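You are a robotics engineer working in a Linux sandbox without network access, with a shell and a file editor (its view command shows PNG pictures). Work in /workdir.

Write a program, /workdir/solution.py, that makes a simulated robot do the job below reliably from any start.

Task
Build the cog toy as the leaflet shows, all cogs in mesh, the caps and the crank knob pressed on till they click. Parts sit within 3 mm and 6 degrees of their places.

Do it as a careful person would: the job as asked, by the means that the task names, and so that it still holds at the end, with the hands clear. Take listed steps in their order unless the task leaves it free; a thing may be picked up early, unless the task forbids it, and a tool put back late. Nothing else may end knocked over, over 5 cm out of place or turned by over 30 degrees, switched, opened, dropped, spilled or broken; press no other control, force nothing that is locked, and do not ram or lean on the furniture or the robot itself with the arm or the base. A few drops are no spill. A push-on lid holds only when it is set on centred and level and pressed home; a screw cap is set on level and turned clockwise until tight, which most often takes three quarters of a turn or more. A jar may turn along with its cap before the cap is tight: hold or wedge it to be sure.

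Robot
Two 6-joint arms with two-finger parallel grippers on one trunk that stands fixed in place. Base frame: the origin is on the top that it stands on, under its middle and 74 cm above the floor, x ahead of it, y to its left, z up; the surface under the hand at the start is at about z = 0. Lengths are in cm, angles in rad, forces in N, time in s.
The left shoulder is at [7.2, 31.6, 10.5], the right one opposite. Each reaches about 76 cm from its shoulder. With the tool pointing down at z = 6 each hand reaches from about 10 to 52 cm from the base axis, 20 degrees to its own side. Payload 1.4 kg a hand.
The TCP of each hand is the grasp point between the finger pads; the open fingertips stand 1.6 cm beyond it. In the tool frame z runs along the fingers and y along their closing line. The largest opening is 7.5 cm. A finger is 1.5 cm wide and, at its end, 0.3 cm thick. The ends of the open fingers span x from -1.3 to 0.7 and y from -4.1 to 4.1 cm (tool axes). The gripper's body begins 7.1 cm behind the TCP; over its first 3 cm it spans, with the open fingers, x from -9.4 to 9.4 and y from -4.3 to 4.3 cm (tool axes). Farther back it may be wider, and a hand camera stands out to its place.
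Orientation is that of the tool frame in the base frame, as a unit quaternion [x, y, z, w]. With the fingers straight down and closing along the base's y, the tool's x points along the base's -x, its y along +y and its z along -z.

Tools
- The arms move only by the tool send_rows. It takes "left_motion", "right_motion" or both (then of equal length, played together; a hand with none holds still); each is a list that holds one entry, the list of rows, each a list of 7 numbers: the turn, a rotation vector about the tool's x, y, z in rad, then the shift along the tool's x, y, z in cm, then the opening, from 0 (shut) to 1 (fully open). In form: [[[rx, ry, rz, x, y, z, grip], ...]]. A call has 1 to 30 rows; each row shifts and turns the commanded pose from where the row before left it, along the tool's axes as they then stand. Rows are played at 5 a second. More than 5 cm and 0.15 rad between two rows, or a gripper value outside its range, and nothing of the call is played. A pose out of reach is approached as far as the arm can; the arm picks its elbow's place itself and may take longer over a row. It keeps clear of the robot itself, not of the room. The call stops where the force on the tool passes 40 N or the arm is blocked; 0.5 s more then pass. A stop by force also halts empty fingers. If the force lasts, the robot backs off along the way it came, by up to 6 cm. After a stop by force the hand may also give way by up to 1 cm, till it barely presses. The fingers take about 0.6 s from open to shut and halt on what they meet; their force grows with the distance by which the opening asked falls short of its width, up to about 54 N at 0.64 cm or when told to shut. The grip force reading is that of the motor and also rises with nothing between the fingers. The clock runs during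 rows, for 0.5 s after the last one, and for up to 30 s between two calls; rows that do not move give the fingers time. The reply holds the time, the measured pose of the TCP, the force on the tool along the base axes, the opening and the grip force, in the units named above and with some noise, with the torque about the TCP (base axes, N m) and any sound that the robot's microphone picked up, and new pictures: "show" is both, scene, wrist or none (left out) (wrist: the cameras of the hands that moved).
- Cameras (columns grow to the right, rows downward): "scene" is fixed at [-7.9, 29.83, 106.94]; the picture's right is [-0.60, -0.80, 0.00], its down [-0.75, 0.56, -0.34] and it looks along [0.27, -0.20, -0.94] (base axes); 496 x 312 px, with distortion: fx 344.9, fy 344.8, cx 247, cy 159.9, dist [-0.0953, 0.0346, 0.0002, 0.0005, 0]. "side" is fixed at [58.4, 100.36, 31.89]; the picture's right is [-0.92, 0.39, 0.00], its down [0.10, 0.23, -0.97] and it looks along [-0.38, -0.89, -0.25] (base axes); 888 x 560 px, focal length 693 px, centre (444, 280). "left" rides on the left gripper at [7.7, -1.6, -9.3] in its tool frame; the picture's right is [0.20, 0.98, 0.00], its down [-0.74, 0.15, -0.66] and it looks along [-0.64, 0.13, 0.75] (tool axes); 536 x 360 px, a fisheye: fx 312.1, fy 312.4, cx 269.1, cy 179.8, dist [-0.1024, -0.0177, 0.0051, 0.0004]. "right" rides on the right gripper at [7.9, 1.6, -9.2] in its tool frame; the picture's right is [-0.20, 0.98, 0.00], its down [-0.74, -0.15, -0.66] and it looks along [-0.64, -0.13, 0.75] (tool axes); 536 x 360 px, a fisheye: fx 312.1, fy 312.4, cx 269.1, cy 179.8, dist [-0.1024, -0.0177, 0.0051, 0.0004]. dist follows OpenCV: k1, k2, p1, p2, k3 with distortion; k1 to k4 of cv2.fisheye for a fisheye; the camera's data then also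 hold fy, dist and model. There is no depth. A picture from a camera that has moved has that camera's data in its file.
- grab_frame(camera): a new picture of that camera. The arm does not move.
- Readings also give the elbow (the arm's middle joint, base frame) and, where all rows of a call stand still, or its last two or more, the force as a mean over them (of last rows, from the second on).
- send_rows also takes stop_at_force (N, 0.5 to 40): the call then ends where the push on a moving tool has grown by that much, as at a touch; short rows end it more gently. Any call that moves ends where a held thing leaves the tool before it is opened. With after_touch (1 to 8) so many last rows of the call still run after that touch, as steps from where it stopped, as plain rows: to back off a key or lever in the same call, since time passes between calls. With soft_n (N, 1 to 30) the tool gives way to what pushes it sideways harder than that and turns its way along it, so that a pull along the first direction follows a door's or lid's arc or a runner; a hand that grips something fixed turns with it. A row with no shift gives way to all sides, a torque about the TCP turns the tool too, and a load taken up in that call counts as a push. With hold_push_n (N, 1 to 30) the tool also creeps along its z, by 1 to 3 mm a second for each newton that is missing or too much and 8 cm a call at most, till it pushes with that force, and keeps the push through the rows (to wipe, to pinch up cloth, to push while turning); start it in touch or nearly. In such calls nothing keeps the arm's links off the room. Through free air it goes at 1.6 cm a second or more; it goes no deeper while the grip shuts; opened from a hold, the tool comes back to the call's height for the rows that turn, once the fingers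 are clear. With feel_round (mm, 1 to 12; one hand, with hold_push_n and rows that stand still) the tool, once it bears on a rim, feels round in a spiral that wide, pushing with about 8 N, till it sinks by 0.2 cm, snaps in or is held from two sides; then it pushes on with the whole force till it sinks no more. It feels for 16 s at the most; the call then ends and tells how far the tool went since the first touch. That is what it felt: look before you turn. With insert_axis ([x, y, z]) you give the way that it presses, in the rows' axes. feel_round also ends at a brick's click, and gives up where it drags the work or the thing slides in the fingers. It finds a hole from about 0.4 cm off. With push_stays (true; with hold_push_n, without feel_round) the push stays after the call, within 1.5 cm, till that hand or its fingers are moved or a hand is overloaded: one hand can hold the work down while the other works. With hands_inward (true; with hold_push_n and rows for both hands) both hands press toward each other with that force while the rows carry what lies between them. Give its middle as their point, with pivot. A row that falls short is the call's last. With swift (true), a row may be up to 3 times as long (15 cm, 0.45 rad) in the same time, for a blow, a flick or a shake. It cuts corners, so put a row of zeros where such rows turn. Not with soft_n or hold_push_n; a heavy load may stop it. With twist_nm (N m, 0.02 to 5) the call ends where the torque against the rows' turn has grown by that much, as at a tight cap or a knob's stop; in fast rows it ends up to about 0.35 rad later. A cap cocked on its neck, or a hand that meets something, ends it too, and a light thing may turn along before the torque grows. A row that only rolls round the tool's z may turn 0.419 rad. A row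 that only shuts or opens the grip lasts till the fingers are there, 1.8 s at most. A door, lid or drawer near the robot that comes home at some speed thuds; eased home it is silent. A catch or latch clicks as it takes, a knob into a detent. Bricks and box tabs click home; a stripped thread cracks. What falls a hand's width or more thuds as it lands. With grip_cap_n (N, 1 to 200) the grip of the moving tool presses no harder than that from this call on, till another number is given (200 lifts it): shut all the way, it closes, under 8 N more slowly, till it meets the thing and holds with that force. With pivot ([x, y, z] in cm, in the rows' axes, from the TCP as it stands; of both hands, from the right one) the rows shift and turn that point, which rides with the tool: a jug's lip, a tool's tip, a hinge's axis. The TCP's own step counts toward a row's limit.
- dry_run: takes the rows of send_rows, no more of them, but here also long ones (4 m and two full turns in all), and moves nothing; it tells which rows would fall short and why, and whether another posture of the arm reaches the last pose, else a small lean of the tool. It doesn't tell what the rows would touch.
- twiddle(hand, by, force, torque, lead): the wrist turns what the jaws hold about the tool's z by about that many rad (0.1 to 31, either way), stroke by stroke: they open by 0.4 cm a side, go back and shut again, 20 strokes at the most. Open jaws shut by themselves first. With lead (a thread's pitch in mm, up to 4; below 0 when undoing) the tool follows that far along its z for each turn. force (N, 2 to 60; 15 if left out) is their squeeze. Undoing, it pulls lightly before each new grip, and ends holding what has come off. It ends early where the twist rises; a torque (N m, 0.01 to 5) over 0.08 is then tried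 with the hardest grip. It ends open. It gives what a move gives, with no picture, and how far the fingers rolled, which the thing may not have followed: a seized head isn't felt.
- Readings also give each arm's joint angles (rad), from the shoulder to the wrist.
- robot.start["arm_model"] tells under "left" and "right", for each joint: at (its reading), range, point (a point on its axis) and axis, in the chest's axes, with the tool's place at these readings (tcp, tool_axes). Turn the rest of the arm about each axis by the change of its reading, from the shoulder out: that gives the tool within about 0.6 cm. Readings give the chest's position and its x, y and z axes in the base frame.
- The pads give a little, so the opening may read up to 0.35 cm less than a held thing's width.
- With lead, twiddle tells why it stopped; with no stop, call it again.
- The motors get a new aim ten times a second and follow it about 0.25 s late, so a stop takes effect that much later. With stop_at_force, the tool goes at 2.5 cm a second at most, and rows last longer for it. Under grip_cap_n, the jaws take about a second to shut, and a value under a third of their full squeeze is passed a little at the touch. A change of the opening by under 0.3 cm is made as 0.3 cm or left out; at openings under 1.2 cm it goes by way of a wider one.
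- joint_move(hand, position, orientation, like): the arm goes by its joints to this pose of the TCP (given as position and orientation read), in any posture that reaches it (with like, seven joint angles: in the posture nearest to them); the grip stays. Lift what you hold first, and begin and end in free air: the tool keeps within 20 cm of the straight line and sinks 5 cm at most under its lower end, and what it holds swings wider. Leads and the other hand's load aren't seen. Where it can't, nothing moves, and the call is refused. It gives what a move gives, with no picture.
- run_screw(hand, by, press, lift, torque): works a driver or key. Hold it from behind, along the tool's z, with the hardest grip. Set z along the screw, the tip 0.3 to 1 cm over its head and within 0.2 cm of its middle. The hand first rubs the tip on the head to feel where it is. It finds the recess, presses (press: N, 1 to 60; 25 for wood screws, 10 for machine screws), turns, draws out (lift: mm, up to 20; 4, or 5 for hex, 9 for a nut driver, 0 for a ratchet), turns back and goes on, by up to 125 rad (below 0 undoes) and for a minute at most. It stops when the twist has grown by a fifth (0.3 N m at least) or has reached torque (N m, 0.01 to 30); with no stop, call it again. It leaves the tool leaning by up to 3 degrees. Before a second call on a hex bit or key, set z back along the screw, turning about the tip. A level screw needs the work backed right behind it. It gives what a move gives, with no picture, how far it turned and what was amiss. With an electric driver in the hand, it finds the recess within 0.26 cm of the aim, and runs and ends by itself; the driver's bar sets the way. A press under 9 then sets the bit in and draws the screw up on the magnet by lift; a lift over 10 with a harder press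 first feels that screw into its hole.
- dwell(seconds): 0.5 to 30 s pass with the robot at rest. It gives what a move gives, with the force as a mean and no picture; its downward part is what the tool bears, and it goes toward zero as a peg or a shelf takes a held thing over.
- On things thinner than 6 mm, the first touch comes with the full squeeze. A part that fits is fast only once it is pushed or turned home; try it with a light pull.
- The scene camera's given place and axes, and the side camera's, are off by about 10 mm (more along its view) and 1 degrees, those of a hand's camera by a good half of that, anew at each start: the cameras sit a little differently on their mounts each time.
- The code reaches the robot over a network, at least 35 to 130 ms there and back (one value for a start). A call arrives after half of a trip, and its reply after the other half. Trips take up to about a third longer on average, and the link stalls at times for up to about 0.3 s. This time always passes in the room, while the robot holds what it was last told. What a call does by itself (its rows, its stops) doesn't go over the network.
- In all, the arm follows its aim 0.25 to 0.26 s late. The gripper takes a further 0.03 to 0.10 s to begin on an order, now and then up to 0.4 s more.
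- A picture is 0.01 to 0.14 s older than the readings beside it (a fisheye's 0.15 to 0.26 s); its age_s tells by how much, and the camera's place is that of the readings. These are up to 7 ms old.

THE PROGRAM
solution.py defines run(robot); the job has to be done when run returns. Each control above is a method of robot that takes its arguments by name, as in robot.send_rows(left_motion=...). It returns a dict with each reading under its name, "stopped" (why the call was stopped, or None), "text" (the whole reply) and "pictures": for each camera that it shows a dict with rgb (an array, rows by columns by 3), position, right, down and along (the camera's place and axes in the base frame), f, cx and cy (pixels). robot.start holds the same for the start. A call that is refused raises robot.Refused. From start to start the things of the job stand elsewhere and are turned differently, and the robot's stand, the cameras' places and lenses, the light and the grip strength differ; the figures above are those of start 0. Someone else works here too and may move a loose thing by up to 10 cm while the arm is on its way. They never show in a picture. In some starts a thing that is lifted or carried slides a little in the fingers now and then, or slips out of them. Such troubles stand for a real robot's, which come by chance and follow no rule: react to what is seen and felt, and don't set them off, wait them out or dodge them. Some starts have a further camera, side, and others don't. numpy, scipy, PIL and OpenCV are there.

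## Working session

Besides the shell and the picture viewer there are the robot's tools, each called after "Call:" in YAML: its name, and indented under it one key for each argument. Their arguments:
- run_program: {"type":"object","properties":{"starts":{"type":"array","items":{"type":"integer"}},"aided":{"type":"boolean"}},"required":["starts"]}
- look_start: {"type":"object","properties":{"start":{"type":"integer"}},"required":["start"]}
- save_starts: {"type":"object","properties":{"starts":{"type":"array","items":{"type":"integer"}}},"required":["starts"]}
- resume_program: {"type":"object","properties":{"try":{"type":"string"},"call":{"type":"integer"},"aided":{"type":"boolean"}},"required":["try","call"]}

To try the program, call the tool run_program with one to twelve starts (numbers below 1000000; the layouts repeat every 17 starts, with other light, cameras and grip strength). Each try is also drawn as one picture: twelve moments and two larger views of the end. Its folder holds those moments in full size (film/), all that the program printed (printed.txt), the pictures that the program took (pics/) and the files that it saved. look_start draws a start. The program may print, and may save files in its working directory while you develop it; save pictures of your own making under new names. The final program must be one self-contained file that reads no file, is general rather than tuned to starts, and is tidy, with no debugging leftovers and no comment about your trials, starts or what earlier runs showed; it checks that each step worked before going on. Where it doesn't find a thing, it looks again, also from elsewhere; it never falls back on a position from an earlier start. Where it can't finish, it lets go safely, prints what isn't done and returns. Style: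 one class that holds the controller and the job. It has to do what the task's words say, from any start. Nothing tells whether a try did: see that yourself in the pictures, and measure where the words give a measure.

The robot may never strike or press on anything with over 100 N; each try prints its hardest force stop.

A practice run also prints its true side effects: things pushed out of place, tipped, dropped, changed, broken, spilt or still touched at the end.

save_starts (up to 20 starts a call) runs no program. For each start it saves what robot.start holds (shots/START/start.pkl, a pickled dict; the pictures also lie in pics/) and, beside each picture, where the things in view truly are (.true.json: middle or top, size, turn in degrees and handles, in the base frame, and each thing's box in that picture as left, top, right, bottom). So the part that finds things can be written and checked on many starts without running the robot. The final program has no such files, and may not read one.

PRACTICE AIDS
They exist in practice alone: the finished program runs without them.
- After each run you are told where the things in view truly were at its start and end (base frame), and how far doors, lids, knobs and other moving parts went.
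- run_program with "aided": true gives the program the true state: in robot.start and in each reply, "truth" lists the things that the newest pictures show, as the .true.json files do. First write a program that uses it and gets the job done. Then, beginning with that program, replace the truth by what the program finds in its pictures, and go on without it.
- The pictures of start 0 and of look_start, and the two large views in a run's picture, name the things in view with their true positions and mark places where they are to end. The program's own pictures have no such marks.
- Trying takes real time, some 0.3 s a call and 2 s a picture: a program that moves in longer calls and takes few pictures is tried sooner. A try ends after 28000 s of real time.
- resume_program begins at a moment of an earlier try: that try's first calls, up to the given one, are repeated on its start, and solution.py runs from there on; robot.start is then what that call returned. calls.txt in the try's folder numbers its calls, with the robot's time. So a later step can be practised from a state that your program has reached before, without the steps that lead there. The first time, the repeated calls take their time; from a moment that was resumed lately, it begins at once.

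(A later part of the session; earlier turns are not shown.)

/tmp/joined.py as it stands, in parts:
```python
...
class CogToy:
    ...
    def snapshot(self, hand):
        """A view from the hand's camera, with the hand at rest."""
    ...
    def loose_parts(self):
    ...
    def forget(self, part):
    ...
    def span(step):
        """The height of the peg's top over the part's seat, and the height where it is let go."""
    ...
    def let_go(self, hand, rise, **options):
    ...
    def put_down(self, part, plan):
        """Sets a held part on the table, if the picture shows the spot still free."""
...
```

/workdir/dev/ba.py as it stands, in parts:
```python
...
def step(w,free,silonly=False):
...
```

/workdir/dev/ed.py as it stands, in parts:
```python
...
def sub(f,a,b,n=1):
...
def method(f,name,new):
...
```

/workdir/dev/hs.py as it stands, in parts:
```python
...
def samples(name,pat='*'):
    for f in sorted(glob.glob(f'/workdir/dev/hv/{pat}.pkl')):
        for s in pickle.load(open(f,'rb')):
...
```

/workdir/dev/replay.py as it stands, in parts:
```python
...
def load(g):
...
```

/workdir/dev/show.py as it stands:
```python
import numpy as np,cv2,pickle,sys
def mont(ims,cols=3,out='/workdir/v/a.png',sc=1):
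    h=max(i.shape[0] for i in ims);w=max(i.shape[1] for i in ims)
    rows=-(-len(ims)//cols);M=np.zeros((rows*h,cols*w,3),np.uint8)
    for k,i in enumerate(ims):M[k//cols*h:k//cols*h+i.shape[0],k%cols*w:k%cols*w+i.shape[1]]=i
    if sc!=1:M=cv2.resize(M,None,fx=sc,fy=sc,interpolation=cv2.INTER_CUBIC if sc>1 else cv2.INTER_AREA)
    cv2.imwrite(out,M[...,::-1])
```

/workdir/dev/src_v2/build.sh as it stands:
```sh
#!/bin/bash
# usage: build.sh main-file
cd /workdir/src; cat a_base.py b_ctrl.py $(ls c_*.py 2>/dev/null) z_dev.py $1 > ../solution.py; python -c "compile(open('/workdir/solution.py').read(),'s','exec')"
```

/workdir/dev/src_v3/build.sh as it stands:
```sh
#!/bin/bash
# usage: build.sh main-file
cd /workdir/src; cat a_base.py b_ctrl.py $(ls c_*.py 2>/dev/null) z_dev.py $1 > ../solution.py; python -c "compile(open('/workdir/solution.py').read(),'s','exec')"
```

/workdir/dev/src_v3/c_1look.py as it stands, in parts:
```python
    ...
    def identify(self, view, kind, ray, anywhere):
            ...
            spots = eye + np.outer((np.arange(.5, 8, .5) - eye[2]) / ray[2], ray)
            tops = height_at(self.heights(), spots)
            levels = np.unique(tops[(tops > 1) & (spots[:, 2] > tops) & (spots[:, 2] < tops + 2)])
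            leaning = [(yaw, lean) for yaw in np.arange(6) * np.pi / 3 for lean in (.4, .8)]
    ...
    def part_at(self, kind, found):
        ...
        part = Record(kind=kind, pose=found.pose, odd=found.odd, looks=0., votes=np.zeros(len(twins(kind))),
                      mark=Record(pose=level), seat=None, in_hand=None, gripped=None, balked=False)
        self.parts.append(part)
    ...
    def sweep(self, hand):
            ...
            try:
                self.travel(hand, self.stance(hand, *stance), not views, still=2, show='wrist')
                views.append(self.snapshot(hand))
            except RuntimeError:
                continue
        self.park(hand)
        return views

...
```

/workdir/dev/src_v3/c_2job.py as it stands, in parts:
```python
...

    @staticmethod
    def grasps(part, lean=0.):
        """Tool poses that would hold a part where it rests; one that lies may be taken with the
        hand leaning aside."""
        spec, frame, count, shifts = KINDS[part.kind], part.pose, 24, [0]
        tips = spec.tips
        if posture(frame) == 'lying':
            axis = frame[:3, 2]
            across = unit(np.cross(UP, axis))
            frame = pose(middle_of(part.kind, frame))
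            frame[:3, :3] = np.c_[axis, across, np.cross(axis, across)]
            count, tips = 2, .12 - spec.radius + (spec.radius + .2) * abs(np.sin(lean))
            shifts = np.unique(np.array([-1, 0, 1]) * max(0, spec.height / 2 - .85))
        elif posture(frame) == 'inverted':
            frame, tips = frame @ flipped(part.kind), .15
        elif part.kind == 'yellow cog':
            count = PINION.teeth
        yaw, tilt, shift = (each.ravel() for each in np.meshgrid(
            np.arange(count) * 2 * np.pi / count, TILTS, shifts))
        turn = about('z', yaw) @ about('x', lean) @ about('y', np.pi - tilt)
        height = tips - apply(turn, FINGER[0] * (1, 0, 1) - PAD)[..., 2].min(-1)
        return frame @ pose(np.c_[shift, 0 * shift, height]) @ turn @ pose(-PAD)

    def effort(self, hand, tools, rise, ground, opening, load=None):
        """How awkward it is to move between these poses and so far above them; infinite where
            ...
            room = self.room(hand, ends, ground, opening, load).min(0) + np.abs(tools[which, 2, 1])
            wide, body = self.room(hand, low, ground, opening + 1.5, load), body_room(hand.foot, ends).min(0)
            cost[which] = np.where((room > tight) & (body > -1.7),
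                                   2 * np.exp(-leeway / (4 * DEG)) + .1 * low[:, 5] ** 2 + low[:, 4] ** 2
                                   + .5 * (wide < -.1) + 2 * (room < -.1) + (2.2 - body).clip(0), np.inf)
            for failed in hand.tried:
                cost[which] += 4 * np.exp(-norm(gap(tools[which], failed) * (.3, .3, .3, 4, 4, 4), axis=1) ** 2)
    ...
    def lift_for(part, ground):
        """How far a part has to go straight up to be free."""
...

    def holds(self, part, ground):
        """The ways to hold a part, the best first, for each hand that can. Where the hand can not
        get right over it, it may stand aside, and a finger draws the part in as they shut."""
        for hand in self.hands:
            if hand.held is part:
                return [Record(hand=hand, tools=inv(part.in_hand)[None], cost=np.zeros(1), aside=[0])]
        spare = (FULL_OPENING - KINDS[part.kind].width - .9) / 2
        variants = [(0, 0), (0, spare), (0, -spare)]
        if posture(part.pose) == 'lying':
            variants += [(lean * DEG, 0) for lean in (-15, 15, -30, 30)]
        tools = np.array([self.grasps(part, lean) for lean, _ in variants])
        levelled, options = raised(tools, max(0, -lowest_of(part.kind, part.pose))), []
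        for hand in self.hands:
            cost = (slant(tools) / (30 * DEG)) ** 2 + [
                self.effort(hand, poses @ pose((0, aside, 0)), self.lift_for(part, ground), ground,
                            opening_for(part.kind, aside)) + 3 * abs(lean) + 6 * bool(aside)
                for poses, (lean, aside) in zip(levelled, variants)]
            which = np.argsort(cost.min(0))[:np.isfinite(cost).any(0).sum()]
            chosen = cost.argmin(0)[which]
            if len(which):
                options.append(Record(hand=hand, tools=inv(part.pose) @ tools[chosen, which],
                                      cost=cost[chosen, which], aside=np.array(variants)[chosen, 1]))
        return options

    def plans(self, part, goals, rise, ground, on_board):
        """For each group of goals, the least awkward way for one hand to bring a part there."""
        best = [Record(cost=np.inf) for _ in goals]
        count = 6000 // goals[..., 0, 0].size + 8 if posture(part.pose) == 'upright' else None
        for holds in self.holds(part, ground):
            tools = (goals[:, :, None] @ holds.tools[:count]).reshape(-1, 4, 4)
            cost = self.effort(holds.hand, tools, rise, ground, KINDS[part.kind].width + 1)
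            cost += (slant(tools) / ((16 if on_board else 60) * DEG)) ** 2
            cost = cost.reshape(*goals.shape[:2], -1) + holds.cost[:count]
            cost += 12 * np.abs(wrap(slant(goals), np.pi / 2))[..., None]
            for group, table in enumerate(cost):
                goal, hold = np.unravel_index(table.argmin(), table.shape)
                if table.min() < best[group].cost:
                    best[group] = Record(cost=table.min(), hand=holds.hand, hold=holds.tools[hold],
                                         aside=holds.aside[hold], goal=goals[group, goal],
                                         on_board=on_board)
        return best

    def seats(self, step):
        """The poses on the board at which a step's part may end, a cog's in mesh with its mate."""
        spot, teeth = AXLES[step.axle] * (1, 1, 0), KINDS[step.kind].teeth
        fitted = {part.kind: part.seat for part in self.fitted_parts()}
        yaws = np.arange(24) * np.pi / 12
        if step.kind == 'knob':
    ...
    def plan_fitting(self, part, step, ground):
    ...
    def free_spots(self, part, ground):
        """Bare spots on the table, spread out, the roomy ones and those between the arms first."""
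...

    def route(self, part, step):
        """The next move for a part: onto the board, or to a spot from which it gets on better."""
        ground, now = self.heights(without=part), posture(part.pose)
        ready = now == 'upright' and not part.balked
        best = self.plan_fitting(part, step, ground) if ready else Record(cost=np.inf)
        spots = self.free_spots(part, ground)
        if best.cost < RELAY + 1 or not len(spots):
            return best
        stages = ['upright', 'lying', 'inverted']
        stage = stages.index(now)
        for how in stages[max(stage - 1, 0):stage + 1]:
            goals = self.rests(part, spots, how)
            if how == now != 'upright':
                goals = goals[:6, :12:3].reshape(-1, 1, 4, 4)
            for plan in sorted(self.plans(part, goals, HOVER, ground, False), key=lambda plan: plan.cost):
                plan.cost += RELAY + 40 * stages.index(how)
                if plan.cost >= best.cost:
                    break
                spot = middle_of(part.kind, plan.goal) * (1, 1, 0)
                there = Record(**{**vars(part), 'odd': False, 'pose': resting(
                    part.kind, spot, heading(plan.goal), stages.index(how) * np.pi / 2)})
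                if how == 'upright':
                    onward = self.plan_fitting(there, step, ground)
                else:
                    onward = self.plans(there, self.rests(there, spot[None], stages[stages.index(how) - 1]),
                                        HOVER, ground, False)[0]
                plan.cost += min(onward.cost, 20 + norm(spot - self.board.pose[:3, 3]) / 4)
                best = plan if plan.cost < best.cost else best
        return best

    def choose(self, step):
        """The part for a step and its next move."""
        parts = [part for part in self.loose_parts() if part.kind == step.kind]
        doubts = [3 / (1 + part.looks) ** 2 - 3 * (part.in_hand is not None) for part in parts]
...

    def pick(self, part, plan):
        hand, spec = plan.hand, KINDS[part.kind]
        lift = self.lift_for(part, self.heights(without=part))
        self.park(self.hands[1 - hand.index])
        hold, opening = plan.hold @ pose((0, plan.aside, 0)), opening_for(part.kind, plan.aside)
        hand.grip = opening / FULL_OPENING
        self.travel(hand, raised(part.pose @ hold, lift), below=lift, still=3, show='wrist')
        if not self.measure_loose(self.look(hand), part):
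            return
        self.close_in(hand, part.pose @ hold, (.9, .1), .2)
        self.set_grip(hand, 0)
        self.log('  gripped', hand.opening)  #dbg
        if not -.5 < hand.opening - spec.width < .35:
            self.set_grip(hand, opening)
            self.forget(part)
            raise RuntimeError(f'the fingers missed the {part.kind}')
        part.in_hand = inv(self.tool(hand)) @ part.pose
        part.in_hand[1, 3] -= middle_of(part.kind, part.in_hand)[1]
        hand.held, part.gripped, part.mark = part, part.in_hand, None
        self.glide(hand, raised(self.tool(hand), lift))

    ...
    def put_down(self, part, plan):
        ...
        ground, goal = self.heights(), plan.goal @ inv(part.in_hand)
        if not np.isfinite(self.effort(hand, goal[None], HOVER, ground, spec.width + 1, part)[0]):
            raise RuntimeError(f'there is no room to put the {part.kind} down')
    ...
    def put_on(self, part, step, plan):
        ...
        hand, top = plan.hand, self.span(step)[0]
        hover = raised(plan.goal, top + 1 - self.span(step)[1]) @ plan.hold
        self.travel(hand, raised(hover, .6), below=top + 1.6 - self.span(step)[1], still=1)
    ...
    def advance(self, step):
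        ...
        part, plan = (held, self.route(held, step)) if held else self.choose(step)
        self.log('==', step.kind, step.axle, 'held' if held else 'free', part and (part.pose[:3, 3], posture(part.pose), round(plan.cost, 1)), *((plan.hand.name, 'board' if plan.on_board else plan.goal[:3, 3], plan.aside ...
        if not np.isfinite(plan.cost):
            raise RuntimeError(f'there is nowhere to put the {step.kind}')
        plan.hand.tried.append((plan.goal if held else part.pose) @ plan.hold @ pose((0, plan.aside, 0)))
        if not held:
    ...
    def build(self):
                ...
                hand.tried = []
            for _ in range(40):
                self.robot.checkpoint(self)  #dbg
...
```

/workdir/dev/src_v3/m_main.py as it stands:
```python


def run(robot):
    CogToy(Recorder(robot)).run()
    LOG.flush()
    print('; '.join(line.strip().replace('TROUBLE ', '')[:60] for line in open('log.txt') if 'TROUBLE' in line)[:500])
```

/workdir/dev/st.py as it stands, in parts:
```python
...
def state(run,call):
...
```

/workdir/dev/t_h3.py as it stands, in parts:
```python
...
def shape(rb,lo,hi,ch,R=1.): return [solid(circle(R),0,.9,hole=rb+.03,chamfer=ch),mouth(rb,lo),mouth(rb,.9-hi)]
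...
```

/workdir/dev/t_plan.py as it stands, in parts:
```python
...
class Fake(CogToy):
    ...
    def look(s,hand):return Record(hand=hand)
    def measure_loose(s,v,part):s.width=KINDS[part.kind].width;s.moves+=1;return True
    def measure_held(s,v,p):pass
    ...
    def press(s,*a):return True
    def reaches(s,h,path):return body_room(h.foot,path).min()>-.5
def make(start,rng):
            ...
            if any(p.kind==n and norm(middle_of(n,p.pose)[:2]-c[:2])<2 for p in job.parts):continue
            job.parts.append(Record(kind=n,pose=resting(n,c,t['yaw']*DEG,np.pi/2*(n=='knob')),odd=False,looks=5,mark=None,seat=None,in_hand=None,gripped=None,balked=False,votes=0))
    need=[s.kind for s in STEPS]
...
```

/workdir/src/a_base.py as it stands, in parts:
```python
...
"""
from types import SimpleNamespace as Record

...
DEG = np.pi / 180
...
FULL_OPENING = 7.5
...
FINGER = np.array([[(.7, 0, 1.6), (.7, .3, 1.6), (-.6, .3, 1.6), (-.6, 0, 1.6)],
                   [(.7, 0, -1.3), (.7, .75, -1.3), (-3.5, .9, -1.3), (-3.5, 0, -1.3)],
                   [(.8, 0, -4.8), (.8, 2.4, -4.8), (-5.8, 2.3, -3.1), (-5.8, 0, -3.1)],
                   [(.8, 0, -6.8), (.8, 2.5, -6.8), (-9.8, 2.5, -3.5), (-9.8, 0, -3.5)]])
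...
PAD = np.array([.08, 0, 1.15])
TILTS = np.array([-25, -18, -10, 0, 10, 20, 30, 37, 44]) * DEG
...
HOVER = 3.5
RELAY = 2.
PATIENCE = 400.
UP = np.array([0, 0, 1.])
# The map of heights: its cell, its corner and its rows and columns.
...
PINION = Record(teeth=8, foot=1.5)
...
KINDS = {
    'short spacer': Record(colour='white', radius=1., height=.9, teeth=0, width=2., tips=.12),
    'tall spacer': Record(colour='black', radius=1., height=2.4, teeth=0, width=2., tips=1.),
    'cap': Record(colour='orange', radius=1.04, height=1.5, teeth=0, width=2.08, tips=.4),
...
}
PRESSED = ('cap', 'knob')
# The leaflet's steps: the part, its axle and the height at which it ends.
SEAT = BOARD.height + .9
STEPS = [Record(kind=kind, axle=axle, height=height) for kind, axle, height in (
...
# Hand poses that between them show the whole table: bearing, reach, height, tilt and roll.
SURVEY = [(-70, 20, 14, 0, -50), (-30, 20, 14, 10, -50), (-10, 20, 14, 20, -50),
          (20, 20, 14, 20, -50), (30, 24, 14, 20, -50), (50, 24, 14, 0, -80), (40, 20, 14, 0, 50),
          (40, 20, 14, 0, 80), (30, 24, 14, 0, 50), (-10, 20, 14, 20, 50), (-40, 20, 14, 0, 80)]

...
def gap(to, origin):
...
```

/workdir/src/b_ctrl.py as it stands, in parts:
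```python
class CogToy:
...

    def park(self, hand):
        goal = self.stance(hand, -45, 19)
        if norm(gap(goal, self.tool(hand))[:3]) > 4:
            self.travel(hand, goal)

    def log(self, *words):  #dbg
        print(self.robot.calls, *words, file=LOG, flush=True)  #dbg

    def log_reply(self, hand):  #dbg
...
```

```bash
cd /workdir/dev; python - <<'E'
import sys;sys.path.insert(0,'/workdir/dev')
from ed import *
sub(A,'SURVEY = [(-70, 20, 14, 0, -50)','SURVEY = [(-70, 19, 14, 5, -50)')
sub(A,'(-40, 20, 14, 0, 80)]','(-40, 19, 14, 5, 80)]')
sub(A,'RELAY = 2.\n','RELAY = 2.\nSTEEPEST = 32 * DEG\n')
method(B,'park','''
    def park(self, hand):
        """Folds an arm away from the other one, as far as the wall allows."""
        goals = np.array([self.stance(hand, bearing, 17, tilt=10) for bearing in (-45, -20, 5)])
        goal = goals[(self.room(hand, self.angles_for(hand, goals), self.furniture, FULL_OPENING) > 0).argmax()]
        if norm(gap(goal, self.tool(hand))[:3]) > 4:
            self.travel(hand, goal)
''')
method(J,'grasps','''
    @staticmethod
    def grasps(part, ends=False, lean=0.):
        """Tool poses that would take a part where it rests, if need be with the hand leaning
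        aside. One that lies may be taken by its ends."""
        spec, frame, count, shifts = KINDS[part.kind], part.pose, 24, [0]
        tips, lowest = spec.tips, .12 + (spec.radius + .2) * abs(np.sin(lean))
        if posture(frame) == 'lying':
            axis = frame[:3, 2]
            across = unit(np.cross(UP, axis))
            frame = pose(middle_of(part.kind, frame) - spec.radius * UP)
            frame[:3, :3] = np.c_[axis, across, np.cross(axis, across)]
            count, tips = 2, 0
            shifts = np.unique(np.array([-1, 0, 1]) * max(0, spec.height / 2 - .85) * (not ends))
        elif posture(frame) == 'inverted':
            frame, tips = frame @ flipped(part.kind), 0
        elif part.kind == 'yellow cog':
            count = PINION.teeth
        yaw, tilt, shift = (each.ravel() for each in np.meshgrid(
            np.arange(count) * 2 * np.pi / count + ends * np.pi / 2, TILTS, shifts))
        turn = about('z', yaw) @ about('x', lean) @ about('y', np.pi - tilt)
        height = max(tips, lowest) - apply(turn, FINGER[0] * (1, 0, 1) - PAD)[..., 2].min(-1)
        return frame @ pose(np.c_[shift, 0 * shift, height]) @ turn @ pose(-PAD)
''')
sub(J,'''            wide, body = self.room(hand, low, ground, opening + 1.5, load), body_room(hand.foot, ends).min(0)
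            cost[which] = np.where((room > tight) & (body > -1.7),
                                   2 * np.exp(-leeway / (4 * DEG)) + .1 * low[:, 5] ** 2 + low[:, 4] ** 2
                                   + .5 * (wide < -.1) + 2 * (room < -.1) + (2.2 - body).clip(0), np.inf)
''','''            wide, body = self.room(hand, low, ground, opening + 1.5, load), body_room(hand, ends, opening).min(0)
            joints = (2 * np.exp(-leeway / (4 * DEG)) + low[:, 4] ** 2 + .1 * low[:, 5] ** 2
                      + 4 * np.exp((28 - ends[..., 2].min(0) / DEG) / 6))
            cost[which] = np.where((room > tight) & (body > -1), joints + .5 * (wide < -.1)
                                   + 2 * (room < -.1) + 1.5 * (1.8 - body).clip(0), np.inf)
''')
method(J,'holds','''
    def holds(self, part, ground):
        """The ways to take a part, the best first, for each hand that can. Where the hand can not
        get right over it, it may lean or stand aside: the fingers draw the part in as they shut."""
        for hand in self.hands:
            if hand.held is part:
                return [Record(hand=hand, takes=inv(part.in_hand)[None], cost=np.zeros(1),
                               width=hand.opening, openings=[hand.opening])]
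        spec, lying = KINDS[part.kind], posture(part.pose) == 'lying'
        spare = (FULL_OPENING - spec.width - .9) / 2
        variants = [(0, 0), (0, spare), (0, -spare)] + [(-15 * DEG, 0), (15 * DEG, 0)] * (not spec.teeth)
        families = [(False, spec.width, variants)]
        if lying and spec.height > spec.width:
            families += [(True, spec.height, variants[:1])]
        options = []
        for (ends, width, variants), hand in product(families, self.hands):
            takes = np.array([self.grasps(part, ends, lean) @ pose((0, aside, 0)) for lean, aside in variants])
            openings = np.array([min(FULL_OPENING, width + 1.6 + 2 * abs(aside)) for _, aside in variants])
            levelled = raised(takes, max(0, -lowest_of(part.kind, part.pose)))
            cost = (slant(takes) / (30 * DEG)) ** 2 + [
                self.effort(hand, tools, self.lift_for(part, ground), ground, opening)
                + 6 * bool(aside) + (2 if lying else 8) * bool(lean)
                for tools, opening, (lean, aside) in zip(levelled, openings, variants)]
            which = np.argsort(cost.min(0))[:np.isfinite(cost).any(0).sum()]
            chosen = cost.argmin(0)[which]
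            if len(which):
                options.append(Record(hand=hand, takes=inv(part.pose) @ takes[chosen, which],
                                      cost=cost[chosen, which], width=width, openings=openings[chosen]))
        return options
''')
sub(A,'from types import','from itertools import product\nfrom types import')
method(J,'plans','''
    def plans(self, part, goals, rise, ground, on_board):
        """For each group of goals, the least awkward way for one hand to bring a part there."""
        best = [Record(cost=np.inf) for _ in goals]
        count = 6000 // goals[..., 0, 0].size + 8 if posture(part.pose) == 'upright' else None
        for option in self.holds(part, ground):
            holds = option.takes[:count]
            if not option.hand.held:
                holds = inv(clamped(part.kind, inv(holds)))
            tools = (goals[:, :, None] @ holds).reshape(-1, 4, 4)
            cost = self.effort(option.hand, tools, rise, ground, option.width + 1)
            cost += (slant(tools) / ((16 if on_board else 60) * DEG)) ** 2
            cost[on_board & (slant(tools) > STEEPEST)] = np.inf
            cost = cost.reshape(*goals.shape[:2], -1) + option.cost[:count]
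            cost += 12 * np.abs(wrap(slant(goals), np.pi / 2))[..., None]
            for group, table in enumerate(cost):
                goal, hold = np.unravel_index(table.argmin(), table.shape)
                if table.min() < best[group].cost:
                    best[group] = Record(cost=table.min(), hand=option.hand, take=option.takes[hold],
                                         width=option.width, opening=option.openings[hold],
                                         goal=goals[group, goal], on_board=on_board)
        return best
''')
method(J,'rests','''
    @staticmethod
    def rests(part, spots, how, leaning=True):
        """Poses over each spot from which a part would come to rest in this posture."""
        spec, stage = KINDS[part.kind], POSTURES.index(how)
        tipping = np.arctan2(spec.radius, spec.height / 2)
        leans = np.array([0, .33, .44] if leaning else [0]) * (np.pi / 2 - tipping if stage else tipping)
        yaw, lean = (each.ravel() for each in np.meshgrid(np.arange(12) * np.pi / 6, leans))
        return resting(part.kind, spots[:, None], yaw, lean + stage * np.pi / 2)
''')
sub(A,"PRESSED = ('cap', 'knob')\n","PRESSED = ('cap', 'knob')\nPOSTURES = ('upright', 'lying', 'inverted')\n")
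method(J,'route','''
    def route(self, part, step):
        """The next move for a part: onto the board, or to a spot from which it gets on better."""
        ground, held = self.heights(without=part), any(hand.held for hand in self.hands)
        now = POSTURES.index(part.taken if held else posture(part.pose))
        ready = (held or not now) and not part.balked
        best = self.plan_fitting(part, step, ground) if ready else Record(cost=np.inf)
        spots = self.free_spots(part, ground)
        if best.cost < RELAY + 1 or not len(spots):
            return best
        for stage in range(3) if held else range(max(now - 1, 0), now + 1):
            if best.cost < RELAY + 40 * stage:
                break
            goals = self.rests(part, spots, POSTURES[stage], held or part.odd or stage != now)
            if stage and stage == now:
                goals = goals[:None if held else 6, :12:1 if held else 3].reshape(-1, 1, 4, 4)
            plans = sorted(self.plans(part, goals, HOVER, ground, False), key=lambda plan: plan.cost)
            for plan in plans[:24]:
                plan.cost += RELAY + 40 * stage
                if plan.cost >= best.cost:
                    break
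                spot = middle_of(part.kind, plan.goal) * (1, 1, 0)
                there = Record(**{**vars(part), 'odd': False, 'pose': resting(
                    part.kind, spot, heading(plan.goal), stage * np.pi / 2)})
                if stage:
                    onward = self.plans(there, self.rests(there, spot[None], POSTURES[stage - 1]),
                                        HOVER, ground, False)[0]
                else:
                    onward = self.plan_fitting(there, step, ground)
                plan.cost += min(onward.cost, 20 + norm(spot - self.board.pose[:3, 3]) / 4)
                best = plan if plan.cost < best.cost else best
        return best
''')
E
grep -n 'hand.held' ../src/c_2job.py
```

```text
30:        least, tight = (1 * DEG, -.4) if hand.held else (3 * DEG, -.1)
58:            if hand.held is part:
89:            if not option.hand.held:
155:        ground, held = self.heights(without=part), any(hand.held for hand in self.hands)
236:        hand.held, part.gripped, part.mark = part, part.in_hand, None
265:        hand.held = None
399:                if self.room(hand, hand.angles, ground, hand.opening, hand.held) > 1:
408:        held = next((hand.held for hand in self.hands if hand.held), None)
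450:                if hand.held:
451:                    part, ground = hand.held, self.heights()
```

```bash
cd /workdir/dev; python - <<'E'
import sys;sys.path.insert(0,'/workdir/dev')
from ed import *
sub(J,'if not option.hand.held:','if option.hand.held is not part:')
sub(J,'yaw, lean = (each.ravel() for each in np.meshgrid(np.arange(12) * np.pi / 6, leans))','lean, yaw = (each.ravel() for each in np.meshgrid(leans, np.arange(12) * np.pi / 6))')
sub(J,'''                goals = goals[:None if held else 6, :12:1 if held else 3].reshape(-1, 1, 4, 4)
            plans = sorted(self.plans(part, goals, HOVER, ground, False), key=lambda plan: plan.cost)
            for plan in plans[:24]:
''','''                goals = goals[:6].reshape(-1, goals.shape[1] // 4, 4, 4)
            for plan in sorted(self.plans(part, goals, HOVER, ground, False), key=lambda plan: plan.cost):
''')
method(J,'pick','''
    def pick(self, part, plan):
        """Takes a part, unless the look from above it calls for another plan."""
        hand, lift = plan.hand, self.lift_for(part, self.heights(without=part))
        self.park(self.hands[1 - hand.index])
        hand.grip = plan.opening / FULL_OPENING
        self.travel(hand, raised(part.pose @ plan.take, lift), below=lift, still=3, show='wrist')
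        if not self.measure_loose(self.look(hand), part):
            return
        self.close_in(hand, part.pose @ plan.take, (.9, .1), .2)
        self.set_grip(hand, 0)
        self.log('  gripped', hand.opening)  #dbg
        if not -.5 < hand.opening - plan.width < .35:
            self.set_grip(hand, plan.opening)
            self.forget(part)
            raise RuntimeError(f'the fingers missed the {part.kind}')
        part.in_hand = part.gripped = clamped(part.kind, inv(self.tool(hand)) @ part.pose)
        hand.held, part.taken, part.mark = part, posture(part.pose), None
        self.glide(hand, raised(self.tool(hand), lift))
''')
sub(J,'''        hand, spec = plan.hand, KINDS[part.kind]
        self.travel(hand, raised(plan.goal, HOVER) @ plan.hold,''','''        hand = plan.hand
        self.travel(hand, raised(plan.goal, HOVER) @ plan.take,''')
sub(J,'ground, spec.width + 1, part)[0])','ground, hand.opening + 1, part)[0])')
sub(J,'''self.heights(),
                                       KINDS[step.kind].width + 1)[0]):''','''self.heights(),
                                       hand.opening + 1)[0]):''')
sub(J,'self.span(step)[1]) @ plan.hold','self.span(step)[1]) @ plan.take')
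sub(J,"plan.aside, 'tilts', round(float(slant(part.pose @ plan.hold) / DEG)), round(float(slant(plan.goal @ plan.hold) / DEG)))","'open', round(float(plan.opening), 1), 'lean', round(float((part.pose @ plan.take)[2, 1]), 2), 'tilts', round(float(slant(part.pose @ plan.take) / DEG)), round(float(slant(plan.goal @ plan.take) / DEG)))")
sub(J,'@ plan.hold @ pose((0, plan.aside, 0)))','@ plan.take)')
sub(J,'for _ in range(40):','for _ in range(60):')
sub(L,'seat=None, in_hand=None, gripped=None, balked=False)','seat=None, in_hand=None, gripped=None, taken=None,\n                      balked=False)')
method(J,'finish','''
    def set_aside(self, hand):
        """Sets down what a hand holds: on a bare spot or, failing that, right where it is."""
        part, ground = hand.held, self.heights()
        spots = self.free_spots(part, ground)
        goals = np.concatenate([self.rests(part, spots, how) for how in POSTURES]).reshape(1, -1, 4, 4)
        for _ in range(5):
            plan = self.plans(part, goals, HOVER, ground, False)[0]
            if hand.held and np.isfinite(plan.cost):
                hand.tried.append(plan.goal @ plan.take)
                with suppress(RuntimeError):
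                    self.put_down(part, plan)
        if hand.held:
            self.sink(hand, self.room(hand, hand.angles, ground, hand.opening, part))
            self.let_go(hand, HOVER)

    def finish(self):
        """Leaves both hands empty and out of the way."""
        for hand in sorted(self.hands, key=lambda hand: not hand.held):
            try:
                if hand.held:
                    self.set_aside(hand)
                self.park(hand)
            except (RuntimeError, self.robot.Refused) as trouble:
                print(f'The {hand.name} hand stays where it is, because {trouble}.')
''')
sub(J,'''            plan = self.plans(part, goals, HOVER, ground, False)[0]
            if hand.held and np.isfinite(plan.cost):
''','''            plan = hand.held and self.plans(part, goals, HOVER, ground, False)[0]
            if plan and np.isfinite(plan.cost):
''')
sub(A,'from itertools','from contextlib import suppress\nfrom itertools')
sub(L,'''            try:
                self.travel(hand, self.stance(hand, *stance), not views, still=2, show='wrist')
                views.append(self.snapshot(hand))
            except RuntimeError:
                continue
''','''            with suppress(RuntimeError):
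                self.travel(hand, self.stance(hand, *stance), not views, still=2, show='wrist')
                views.append(self.snapshot(hand))
''')
E
grep -n 'plan.hold\|plan.aside\|opening_for' ../src/*.py; cd ../src; ./build.sh m_main.py; cd ../dev
sed -i 's/    def measure_loose(s,v,part):s.width=KINDS\[part.kind\].width;s.moves+=1;return True/    def measure_loose(s,v,part):s.moves+=1;return True\n    def pick(s,part,plan):s.width=plan.width;CogToy.pick(s,part,plan)/; s/body_room(h.foot,path).min()>-.5/body_room(h,path,h.opening).min()>0/; s/gripped=None,/gripped=None,taken=None,/' t_plan.py
(python t_p3.py 015_start2 015_start6 015_start9 015_start1 > /tmp/o1.txt 2>&1 &  python t_p3.py 015_start11 015_start14 015_start3 014_start5 > /tmp/o2.txt 2>&1; wait); cat /tmp/o1.txt /tmp/o2.txt; grep -h TROUBLE /tmp/plan_015_start{2,6,9,1,11,14,3}.txt /tmp/plan_014_start5.txt | head -20
```

```text
The cog toy is built.
015_start2 picks 19 robot s 440 cpu 15
Traceback (most recent call last):
  File "/workdir/dev/t_p3.py", line 10, in <module>
    t=time.time();job.run();print(run,'picks',job.moves,'robot s',round(job.rows/5),'cpu',round(time.time()-t),flush=True)
                  ~~~~~~~^^
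  File "/tmp/joined.py", line 1872, in run
    self.build()
    ~~~~~~~~~~^^
  File "/tmp/joined.py", line 1833, in build
    self.advance(STEPS[done])
    ~~~~~~~~~~~~^^^^^^^^^^^^^
  File "/tmp/joined.py", line 1809, in advance
    self.search(step)
    ~~~~~~~~~~~^^^^^^
  File "/tmp/joined.py", line 1786, in search
    if sum(found(self.develop(view)) for view in self.sweep(hand)):
                                                 ~~~~~~~~~~^^^^^^
  File "/tmp/joined.py", line 1342, in sweep
    views.append(self.snapshot(hand))
                 ~~~~~~~~~~~~~^^^^^^
  File "/tmp/joined.py", line 997, in snapshot
    picture = self.reply['pictures'][hand.name]
              ~~~~~~~~~~^^^^^^^^^^^^
KeyError: 'pictures'
The cog toy is built.
015_start11 picks 19 robot s 425 cpu 13
The cog toy is built.
015_start14 picks 18 robot s 379 cpu 9
The cog toy is built.
015_start3 picks 17 robot s 356 cpu 8
The cog toy is built.
014_start5 picks 21 robot s 453 cpu 18
30 TROUBLE there is no clear way
44 TROUBLE there is no clear way
44 TROUBLE there is no clear way
44 TROUBLE there is no clear way
244 TROUBLE no hand can take the knob
203 TROUBLE there is no clear way
203 TROUBLE there is no clear way
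203 TROUBLE there is no clear way
204 TROUBLE there is no clear waygrep: /tmp/plan_015_start9.txt: No such file or directory
grep: /tmp/plan_015_start1.txt: No such file or directory
```

```bash
cd /workdir/dev; cat > t_far.py <<'E'
from st import *
job=state('015_start6',407)
k=[p for p in job.loose_parts() if p.kind=='knob'][0];h=job.hands[1]
print('knob',middle_of('knob',k.pose),'axis',k.pose[:3,2],'dist',norm(middle_of('knob',k.pose)[:2]-h.foot[:2]))
job.leaflet=None;job.table=None;job.furniture=job.map_furniture();g=job.furniture
for d in range(56,70,2):
    row=[]
    for yaw in range(0,180,15):
        k.pose=resting('knob',np.array([6+d,-30,0.]),yaw*DEG,np.pi/2)
        o=[x for x in job.holds(k,g) if x.hand is h]
        b=min(o,key=lambda x:x.cost[0],default=None)
        row.append('  --  ' if b is None else f"{b.cost[0]:4.1f}{'E' if b.width>3 else 'L' if abs((k.pose@b.takes[0])[2,1])>.1 else 'S'} ")
    k.pose=resting('knob',np.array([6+d,-30,0.]),0,0);o=[x for x in job.holds(k,g) if x.hand is h]
    print(d,''.join(row),'upright',o and round(o[0].cost[0],1))
E
python t_far.py; python - <<'E'
import json,glob,numpy as np
for s in range(17):
    T={}
    for q in (s,s+17):
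        for f in glob.glob(f'/workdir/shots/{q}/pics/*.true.json'):
            for t in json.load(open(f))['things']: T[t['name'],round(t['centre'][0]),round(t['centre'][1])]=t
    d=sorted((round(float(min(np.hypot(t['centre'][0]-6,t['centre'][1]-y) for y in(30,-30)))),t['name']) for t in T.values() if t['name'] not in('leaflet','cog board'))
    print(s,d[0],d[-1],[x for x in d if 'knob' in x[1]][:1])
E
```

```text
knob [ 70.08 -35.19   0.8 ] axis [ 0.27 -0.96 -0.  ] dist 64.2860694449247
56  1.0S  1.1S  1.2S  1.9S  1.4E  1.1E  1.1E  1.1E  1.4E  1.9S  1.2S  1.1S  upright 1.2
58  1.2S  1.3S  1.7S  2.6S  1.8E  1.6E  1.5E  1.6E  1.8E  2.6S  1.7S  1.3S  upright 1.6
60  1.6S  1.6S  2.1S  3.1S  2.4E  1.8E  1.7E  1.8E  2.4E  3.1S  2.1S  1.6S  upright 2.0
62  2.0S  2.2S  2.5S  4.6L  2.8E  2.3E  2.2E  2.3E  2.8E  4.6L  2.5S  2.2S  upright 2.2
64  2.2S  2.4S  5.0L  5.3L   --   3.2E  2.6E  3.2E   --   5.3L  5.0L  2.4S  upright 3.7
66  4.0S  5.2L  5.4L   --    --    --    --    --    --    --   5.4L  5.2L  upright []
68   --    --    --    --    --    --    --    --    --    --    --    --   upright []
0 (16, 'purple cog') (49, 'axle cap') []
1 (17, 'red cog') (51, 'purple cog') []
2 (8, 'short spacer') (47, 'purple cog') []
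3 (14, 'short spacer') (49, 'purple cog') []
4 (14, 'axle cap') (49, 'short spacer') []
5 (15, 'axle cap') (52, 'purple cog') []
6 (11, 'blue cog') (62, 'red cog') []
7 (14, 'red cog') (54, 'green cog') []
8 (14, 'short spacer') (45, 'short spacer') []
9 (11, 'axle cap') (46, 'blue cog') []
10 (10, 'short spacer') (53, 'short spacer') []
11 (9, 'axle cap') (52, 'short spacer') []
12 (13, 'green cog') (46, 'axle cap') []
13 (18, 'purple cog') (45, 'short spacer') []
14 (9, 'axle cap') (56, 'tall spacer') [(25, 'crank knob')]
15 (14, 'green cog') (45, 'tall spacer') [(37, 'crank knob')]
16 (14, 'red cog') (46, 'axle cap') []
```

```bash
cd /workdir/dev; python - <<'E'
import sys;sys.path.insert(0,'/workdir/dev')
from ed import *
sub(J,'''    def grasps(part, ends=False, lean=0.):
        """Tool poses that would take a part where it rests, if need be with the hand leaning
        aside. One that lies may be taken by its ends."""''','''    def grasps(part, skew, lean, aside):
        """Tool poses that would take a part where it rests, with the hand so far turned from
        square, leaning sideways and standing aside."""''')
sub(J,'* (not ends))','* (abs(skew) < 1))')
sub(J,'+ ends * np.pi / 2, TILTS','+ skew, TILTS')
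sub(J,'@ turn @ pose(-PAD)','@ turn @ pose((0, aside, 0) - PAD)')
method(J,'holds','''
    def holds(self, part, ground):
        """The ways to take a part, the best first, for each hand that can. Where the hand can not
        get squarely over it, the fingers draw it in as they shut; one that lies may also be
        taken by its ends."""
        for hand in self.hands:
            if hand.held is part:
                return [Record(hand=hand, takes=inv(part.in_hand)[None], cost=np.zeros(1),
                               width=hand.opening, openings=[hand.opening])]
        spec, lying = KINDS[part.kind], posture(part.pose) == 'lying'
        spare = (FULL_OPENING - spec.width - .9) / 2
        # Skew, lean and shift aside, and what each costs.
        plain = [(0, 0, 0, 0), (0, 0, spare, 6), (0, 0, -spare, 6)]
        if not spec.teeth:
            plain += [(0, lean, 0, 3 if lying else 8) for lean in (-.26, .26)]
        families = [(spec.width, plain + [(skew, 0, 0, 3) for skew in (-.35, .35) if lying])]
        if lying and spec.height > spec.width:
            families += [(spec.height, [(np.pi / 2 + skew, 0, 0, 15 * abs(skew)) for skew in (0, -.2, .2)])]
        options = []
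        for (width, variants), hand in product(families, self.hands):
            variants = np.array(variants)
            takes = np.array([self.grasps(part, *variant[:3]) for variant in variants])
            openings = np.minimum(FULL_OPENING, width + 1.6 + 2 * np.abs(variants[:, 2]))
            levelled = raised(takes, max(0, -lowest_of(part.kind, part.pose)))
            cost = (slant(takes) / (30 * DEG)) ** 2 + variants[:, 3:] + [
                self.effort(hand, tools, self.lift_for(part, ground), ground, opening)
                for tools, opening in zip(levelled, openings)]
            which = np.argsort(cost.min(0))[:np.isfinite(cost).any(0).sum()]
            chosen = cost.argmin(0)[which]
            if len(which):
                options.append(Record(hand=hand, takes=inv(part.pose) @ takes[chosen, which],
                                      cost=cost[chosen, which], width=width, openings=openings[chosen]))
        return options
''')
E
cd ../src; ./build.sh m_main.py; cd ../dev; python t_far.py; (python t_p3.py  015_start6 015_start9 015_start1 014_start7 > /tmp/o1.txt 2>&1 &  python t_p3.py 015_start4 015_start13 014_start10 014_start12 > /tmp/o2.txt 2>&1; wait); cat /tmp/o1.txt /tmp/o2.txt; grep -c TROUBLE /tmp/plan_01*txt; grep -h '== knob' /tmp/plan_015_start{2,6}.txt | cut -c1-200; grep -h '== tall' /tmp/plan_015_start14.txt | cut -c1-200
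```

```text
knob [ 70.08 -35.19   0.8 ] axis [ 0.27 -0.96 -0.  ] dist 64.2860694449247
56  1.0S  1.1S  1.2S  1.9S  1.4E  1.1E  1.1E  1.1E  1.4E  1.9S  1.2S  1.1S  upright 1.2
58  1.2S  1.3S  1.7S  2.6S  1.8E  1.6E  1.5E  1.6E  1.8E  2.6S  1.7S  1.3S  upright 1.6
60  1.6S  1.6S  2.1S  3.1S  2.4E  1.8E  1.7E  1.8E  2.4E  3.1S  2.1S  1.6S  upright 2.0
62  2.0S  2.2S  2.5S  5.4S  2.8E  2.3E  2.2E  2.3E  2.8E  5.4S  2.5S  2.2S  upright 2.2
64  2.2S  2.4S  5.3S  6.3L  6.9E  3.2E  2.6E  3.2E  7.0E  6.3L  5.3S  2.4S  upright 3.7
66  4.0S  6.2L  6.4L   --    --    --    --    --    --    --   6.4L  6.2L  upright []
68   --    --    --    --    --    --    --    --    --    --    --    --   upright []
The cog toy is built.
015_start6 picks 22 robot s 444 cpu 19
The cog toy is built.
015_start9 picks 17 robot s 382 cpu 9
The cog toy is built.
015_start1 picks 20 robot s 451 cpu 16
The cog toy is built.
014_start7 picks 18 robot s 390 cpu 12
The cog toy is built.
015_start4 picks 20 robot s 452 cpu 19
The cog toy is built.
015_start13 picks 17 robot s 379 cpu 8
The cog toy is built.
014_start10 picks 18 robot s 381 cpu 14
The cog toy is built.
014_start12 picks 17 robot s 360 cpu 8
/tmp/plan_014_start10.txt:3
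/tmp/plan_014_start11.txt:1
/tmp/plan_014_start12.txt:0
/tmp/plan_014_start2.txt:0
/tmp/plan_014_start5.txt:0
/tmp/plan_014_start6.txt:0
/tmp/plan_014_start7.txt:0
/tmp/plan_015_start1.txt:0
/tmp/plan_015_start11.txt:4
/tmp/plan_015_start13.txt:0
/tmp/plan_015_start14.txt:0
/tmp/plan_015_start2.txt:4
/tmp/plan_015_start3.txt:0
/tmp/plan_015_start4.txt:0
/tmp/plan_015_start6.txt:0
/tmp/plan_015_start9.txt:0
222 == knob 0 free (array([ 20.26, -31.66,   0.86]), 'lying', np.float64(47.8)) right [ 18.5 -48.    0.9] open 3.4 lean -0.0 tilts 18 18
228 == knob 0 held (array([ 20.26, -31.65,   4.36]), 'lying', np.float64(47.4)) right [ 18.5 -48.    0.9] open 1.8 lean 0.0 tilts 18 18
233 == knob 0 free (array([ 18.5, -48. ,   0.9]), 'lying', np.float64(6.3)) right [22.32 25.18  0.17] open 3.4 lean -0.0 tilts 25 54
238 == knob 0 held (array([ 18.5, -48. ,   4.4]), 'lying', np.float64(5.2)) right [22.32 25.18  0.17] open 1.8 lean -0.0 tilts 25 54
243 == knob 0 free (array([22.5, 25.5, -0. ]), 'upright', np.float64(0.1)) left board open 3.4 lean 0.0 tilts 0 0
249 == knob 0 held (array([22.5, 25.5,  3.5]), 'upright', np.float64(0.1)) left board open 1.8 lean 0.0 tilts 0 0
244 == knob 0 free (array([ 69.54, -33.27,   0.8 ]), 'lying', np.float64(52.8)) right [22.27  4.    0.9 ] open 5.6 lean 0.0 tilts 44 44
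250 == knob 0 held (array([ 69.93, -33.2 ,   4.3 ]), 'lying', np.float64(46.7)) right [22.27  4.    0.9 ] open 4.0 lean 0.0 tilts 44 44
255 == knob 0 free (array([22.27,  4.  ,  0.9 ]), 'lying', np.float64(6.2)) right [ 32.68 -47.82   0.17] open 3.4 lean 0.0 tilts 25 54
261 == knob 0 held (array([22.27,  4.  ,  4.4 ]), 'lying', np.float64(5.1)) right [ 32.68 -47.82   0.17] open 1.8 lean -0.0 tilts 25 54
266 == knob 0 free (array([ 33., -48.,   0.]), 'upright', np.float64(0.1)) right board open 3.4 lean 0.0 tilts 0 0
271 == knob 0 held (array([ 33. , -48. ,   3.5]), 'upright', np.float64(0.1)) right board open 1.8 lean -0.0 tilts 0 0
53 == tall spacer 0 free (array([53.76, -2.97,  0.  ]), 'upright', np.float64(11.4)) left board open 3.6 lean -0.26 tilts 23 23
60 == tall spacer 0 held (array([54.18, -3.09,  3.57]), 'upright', np.float64(1.7)) left board open 2.0 lean -0.26 tilts 23 18
```

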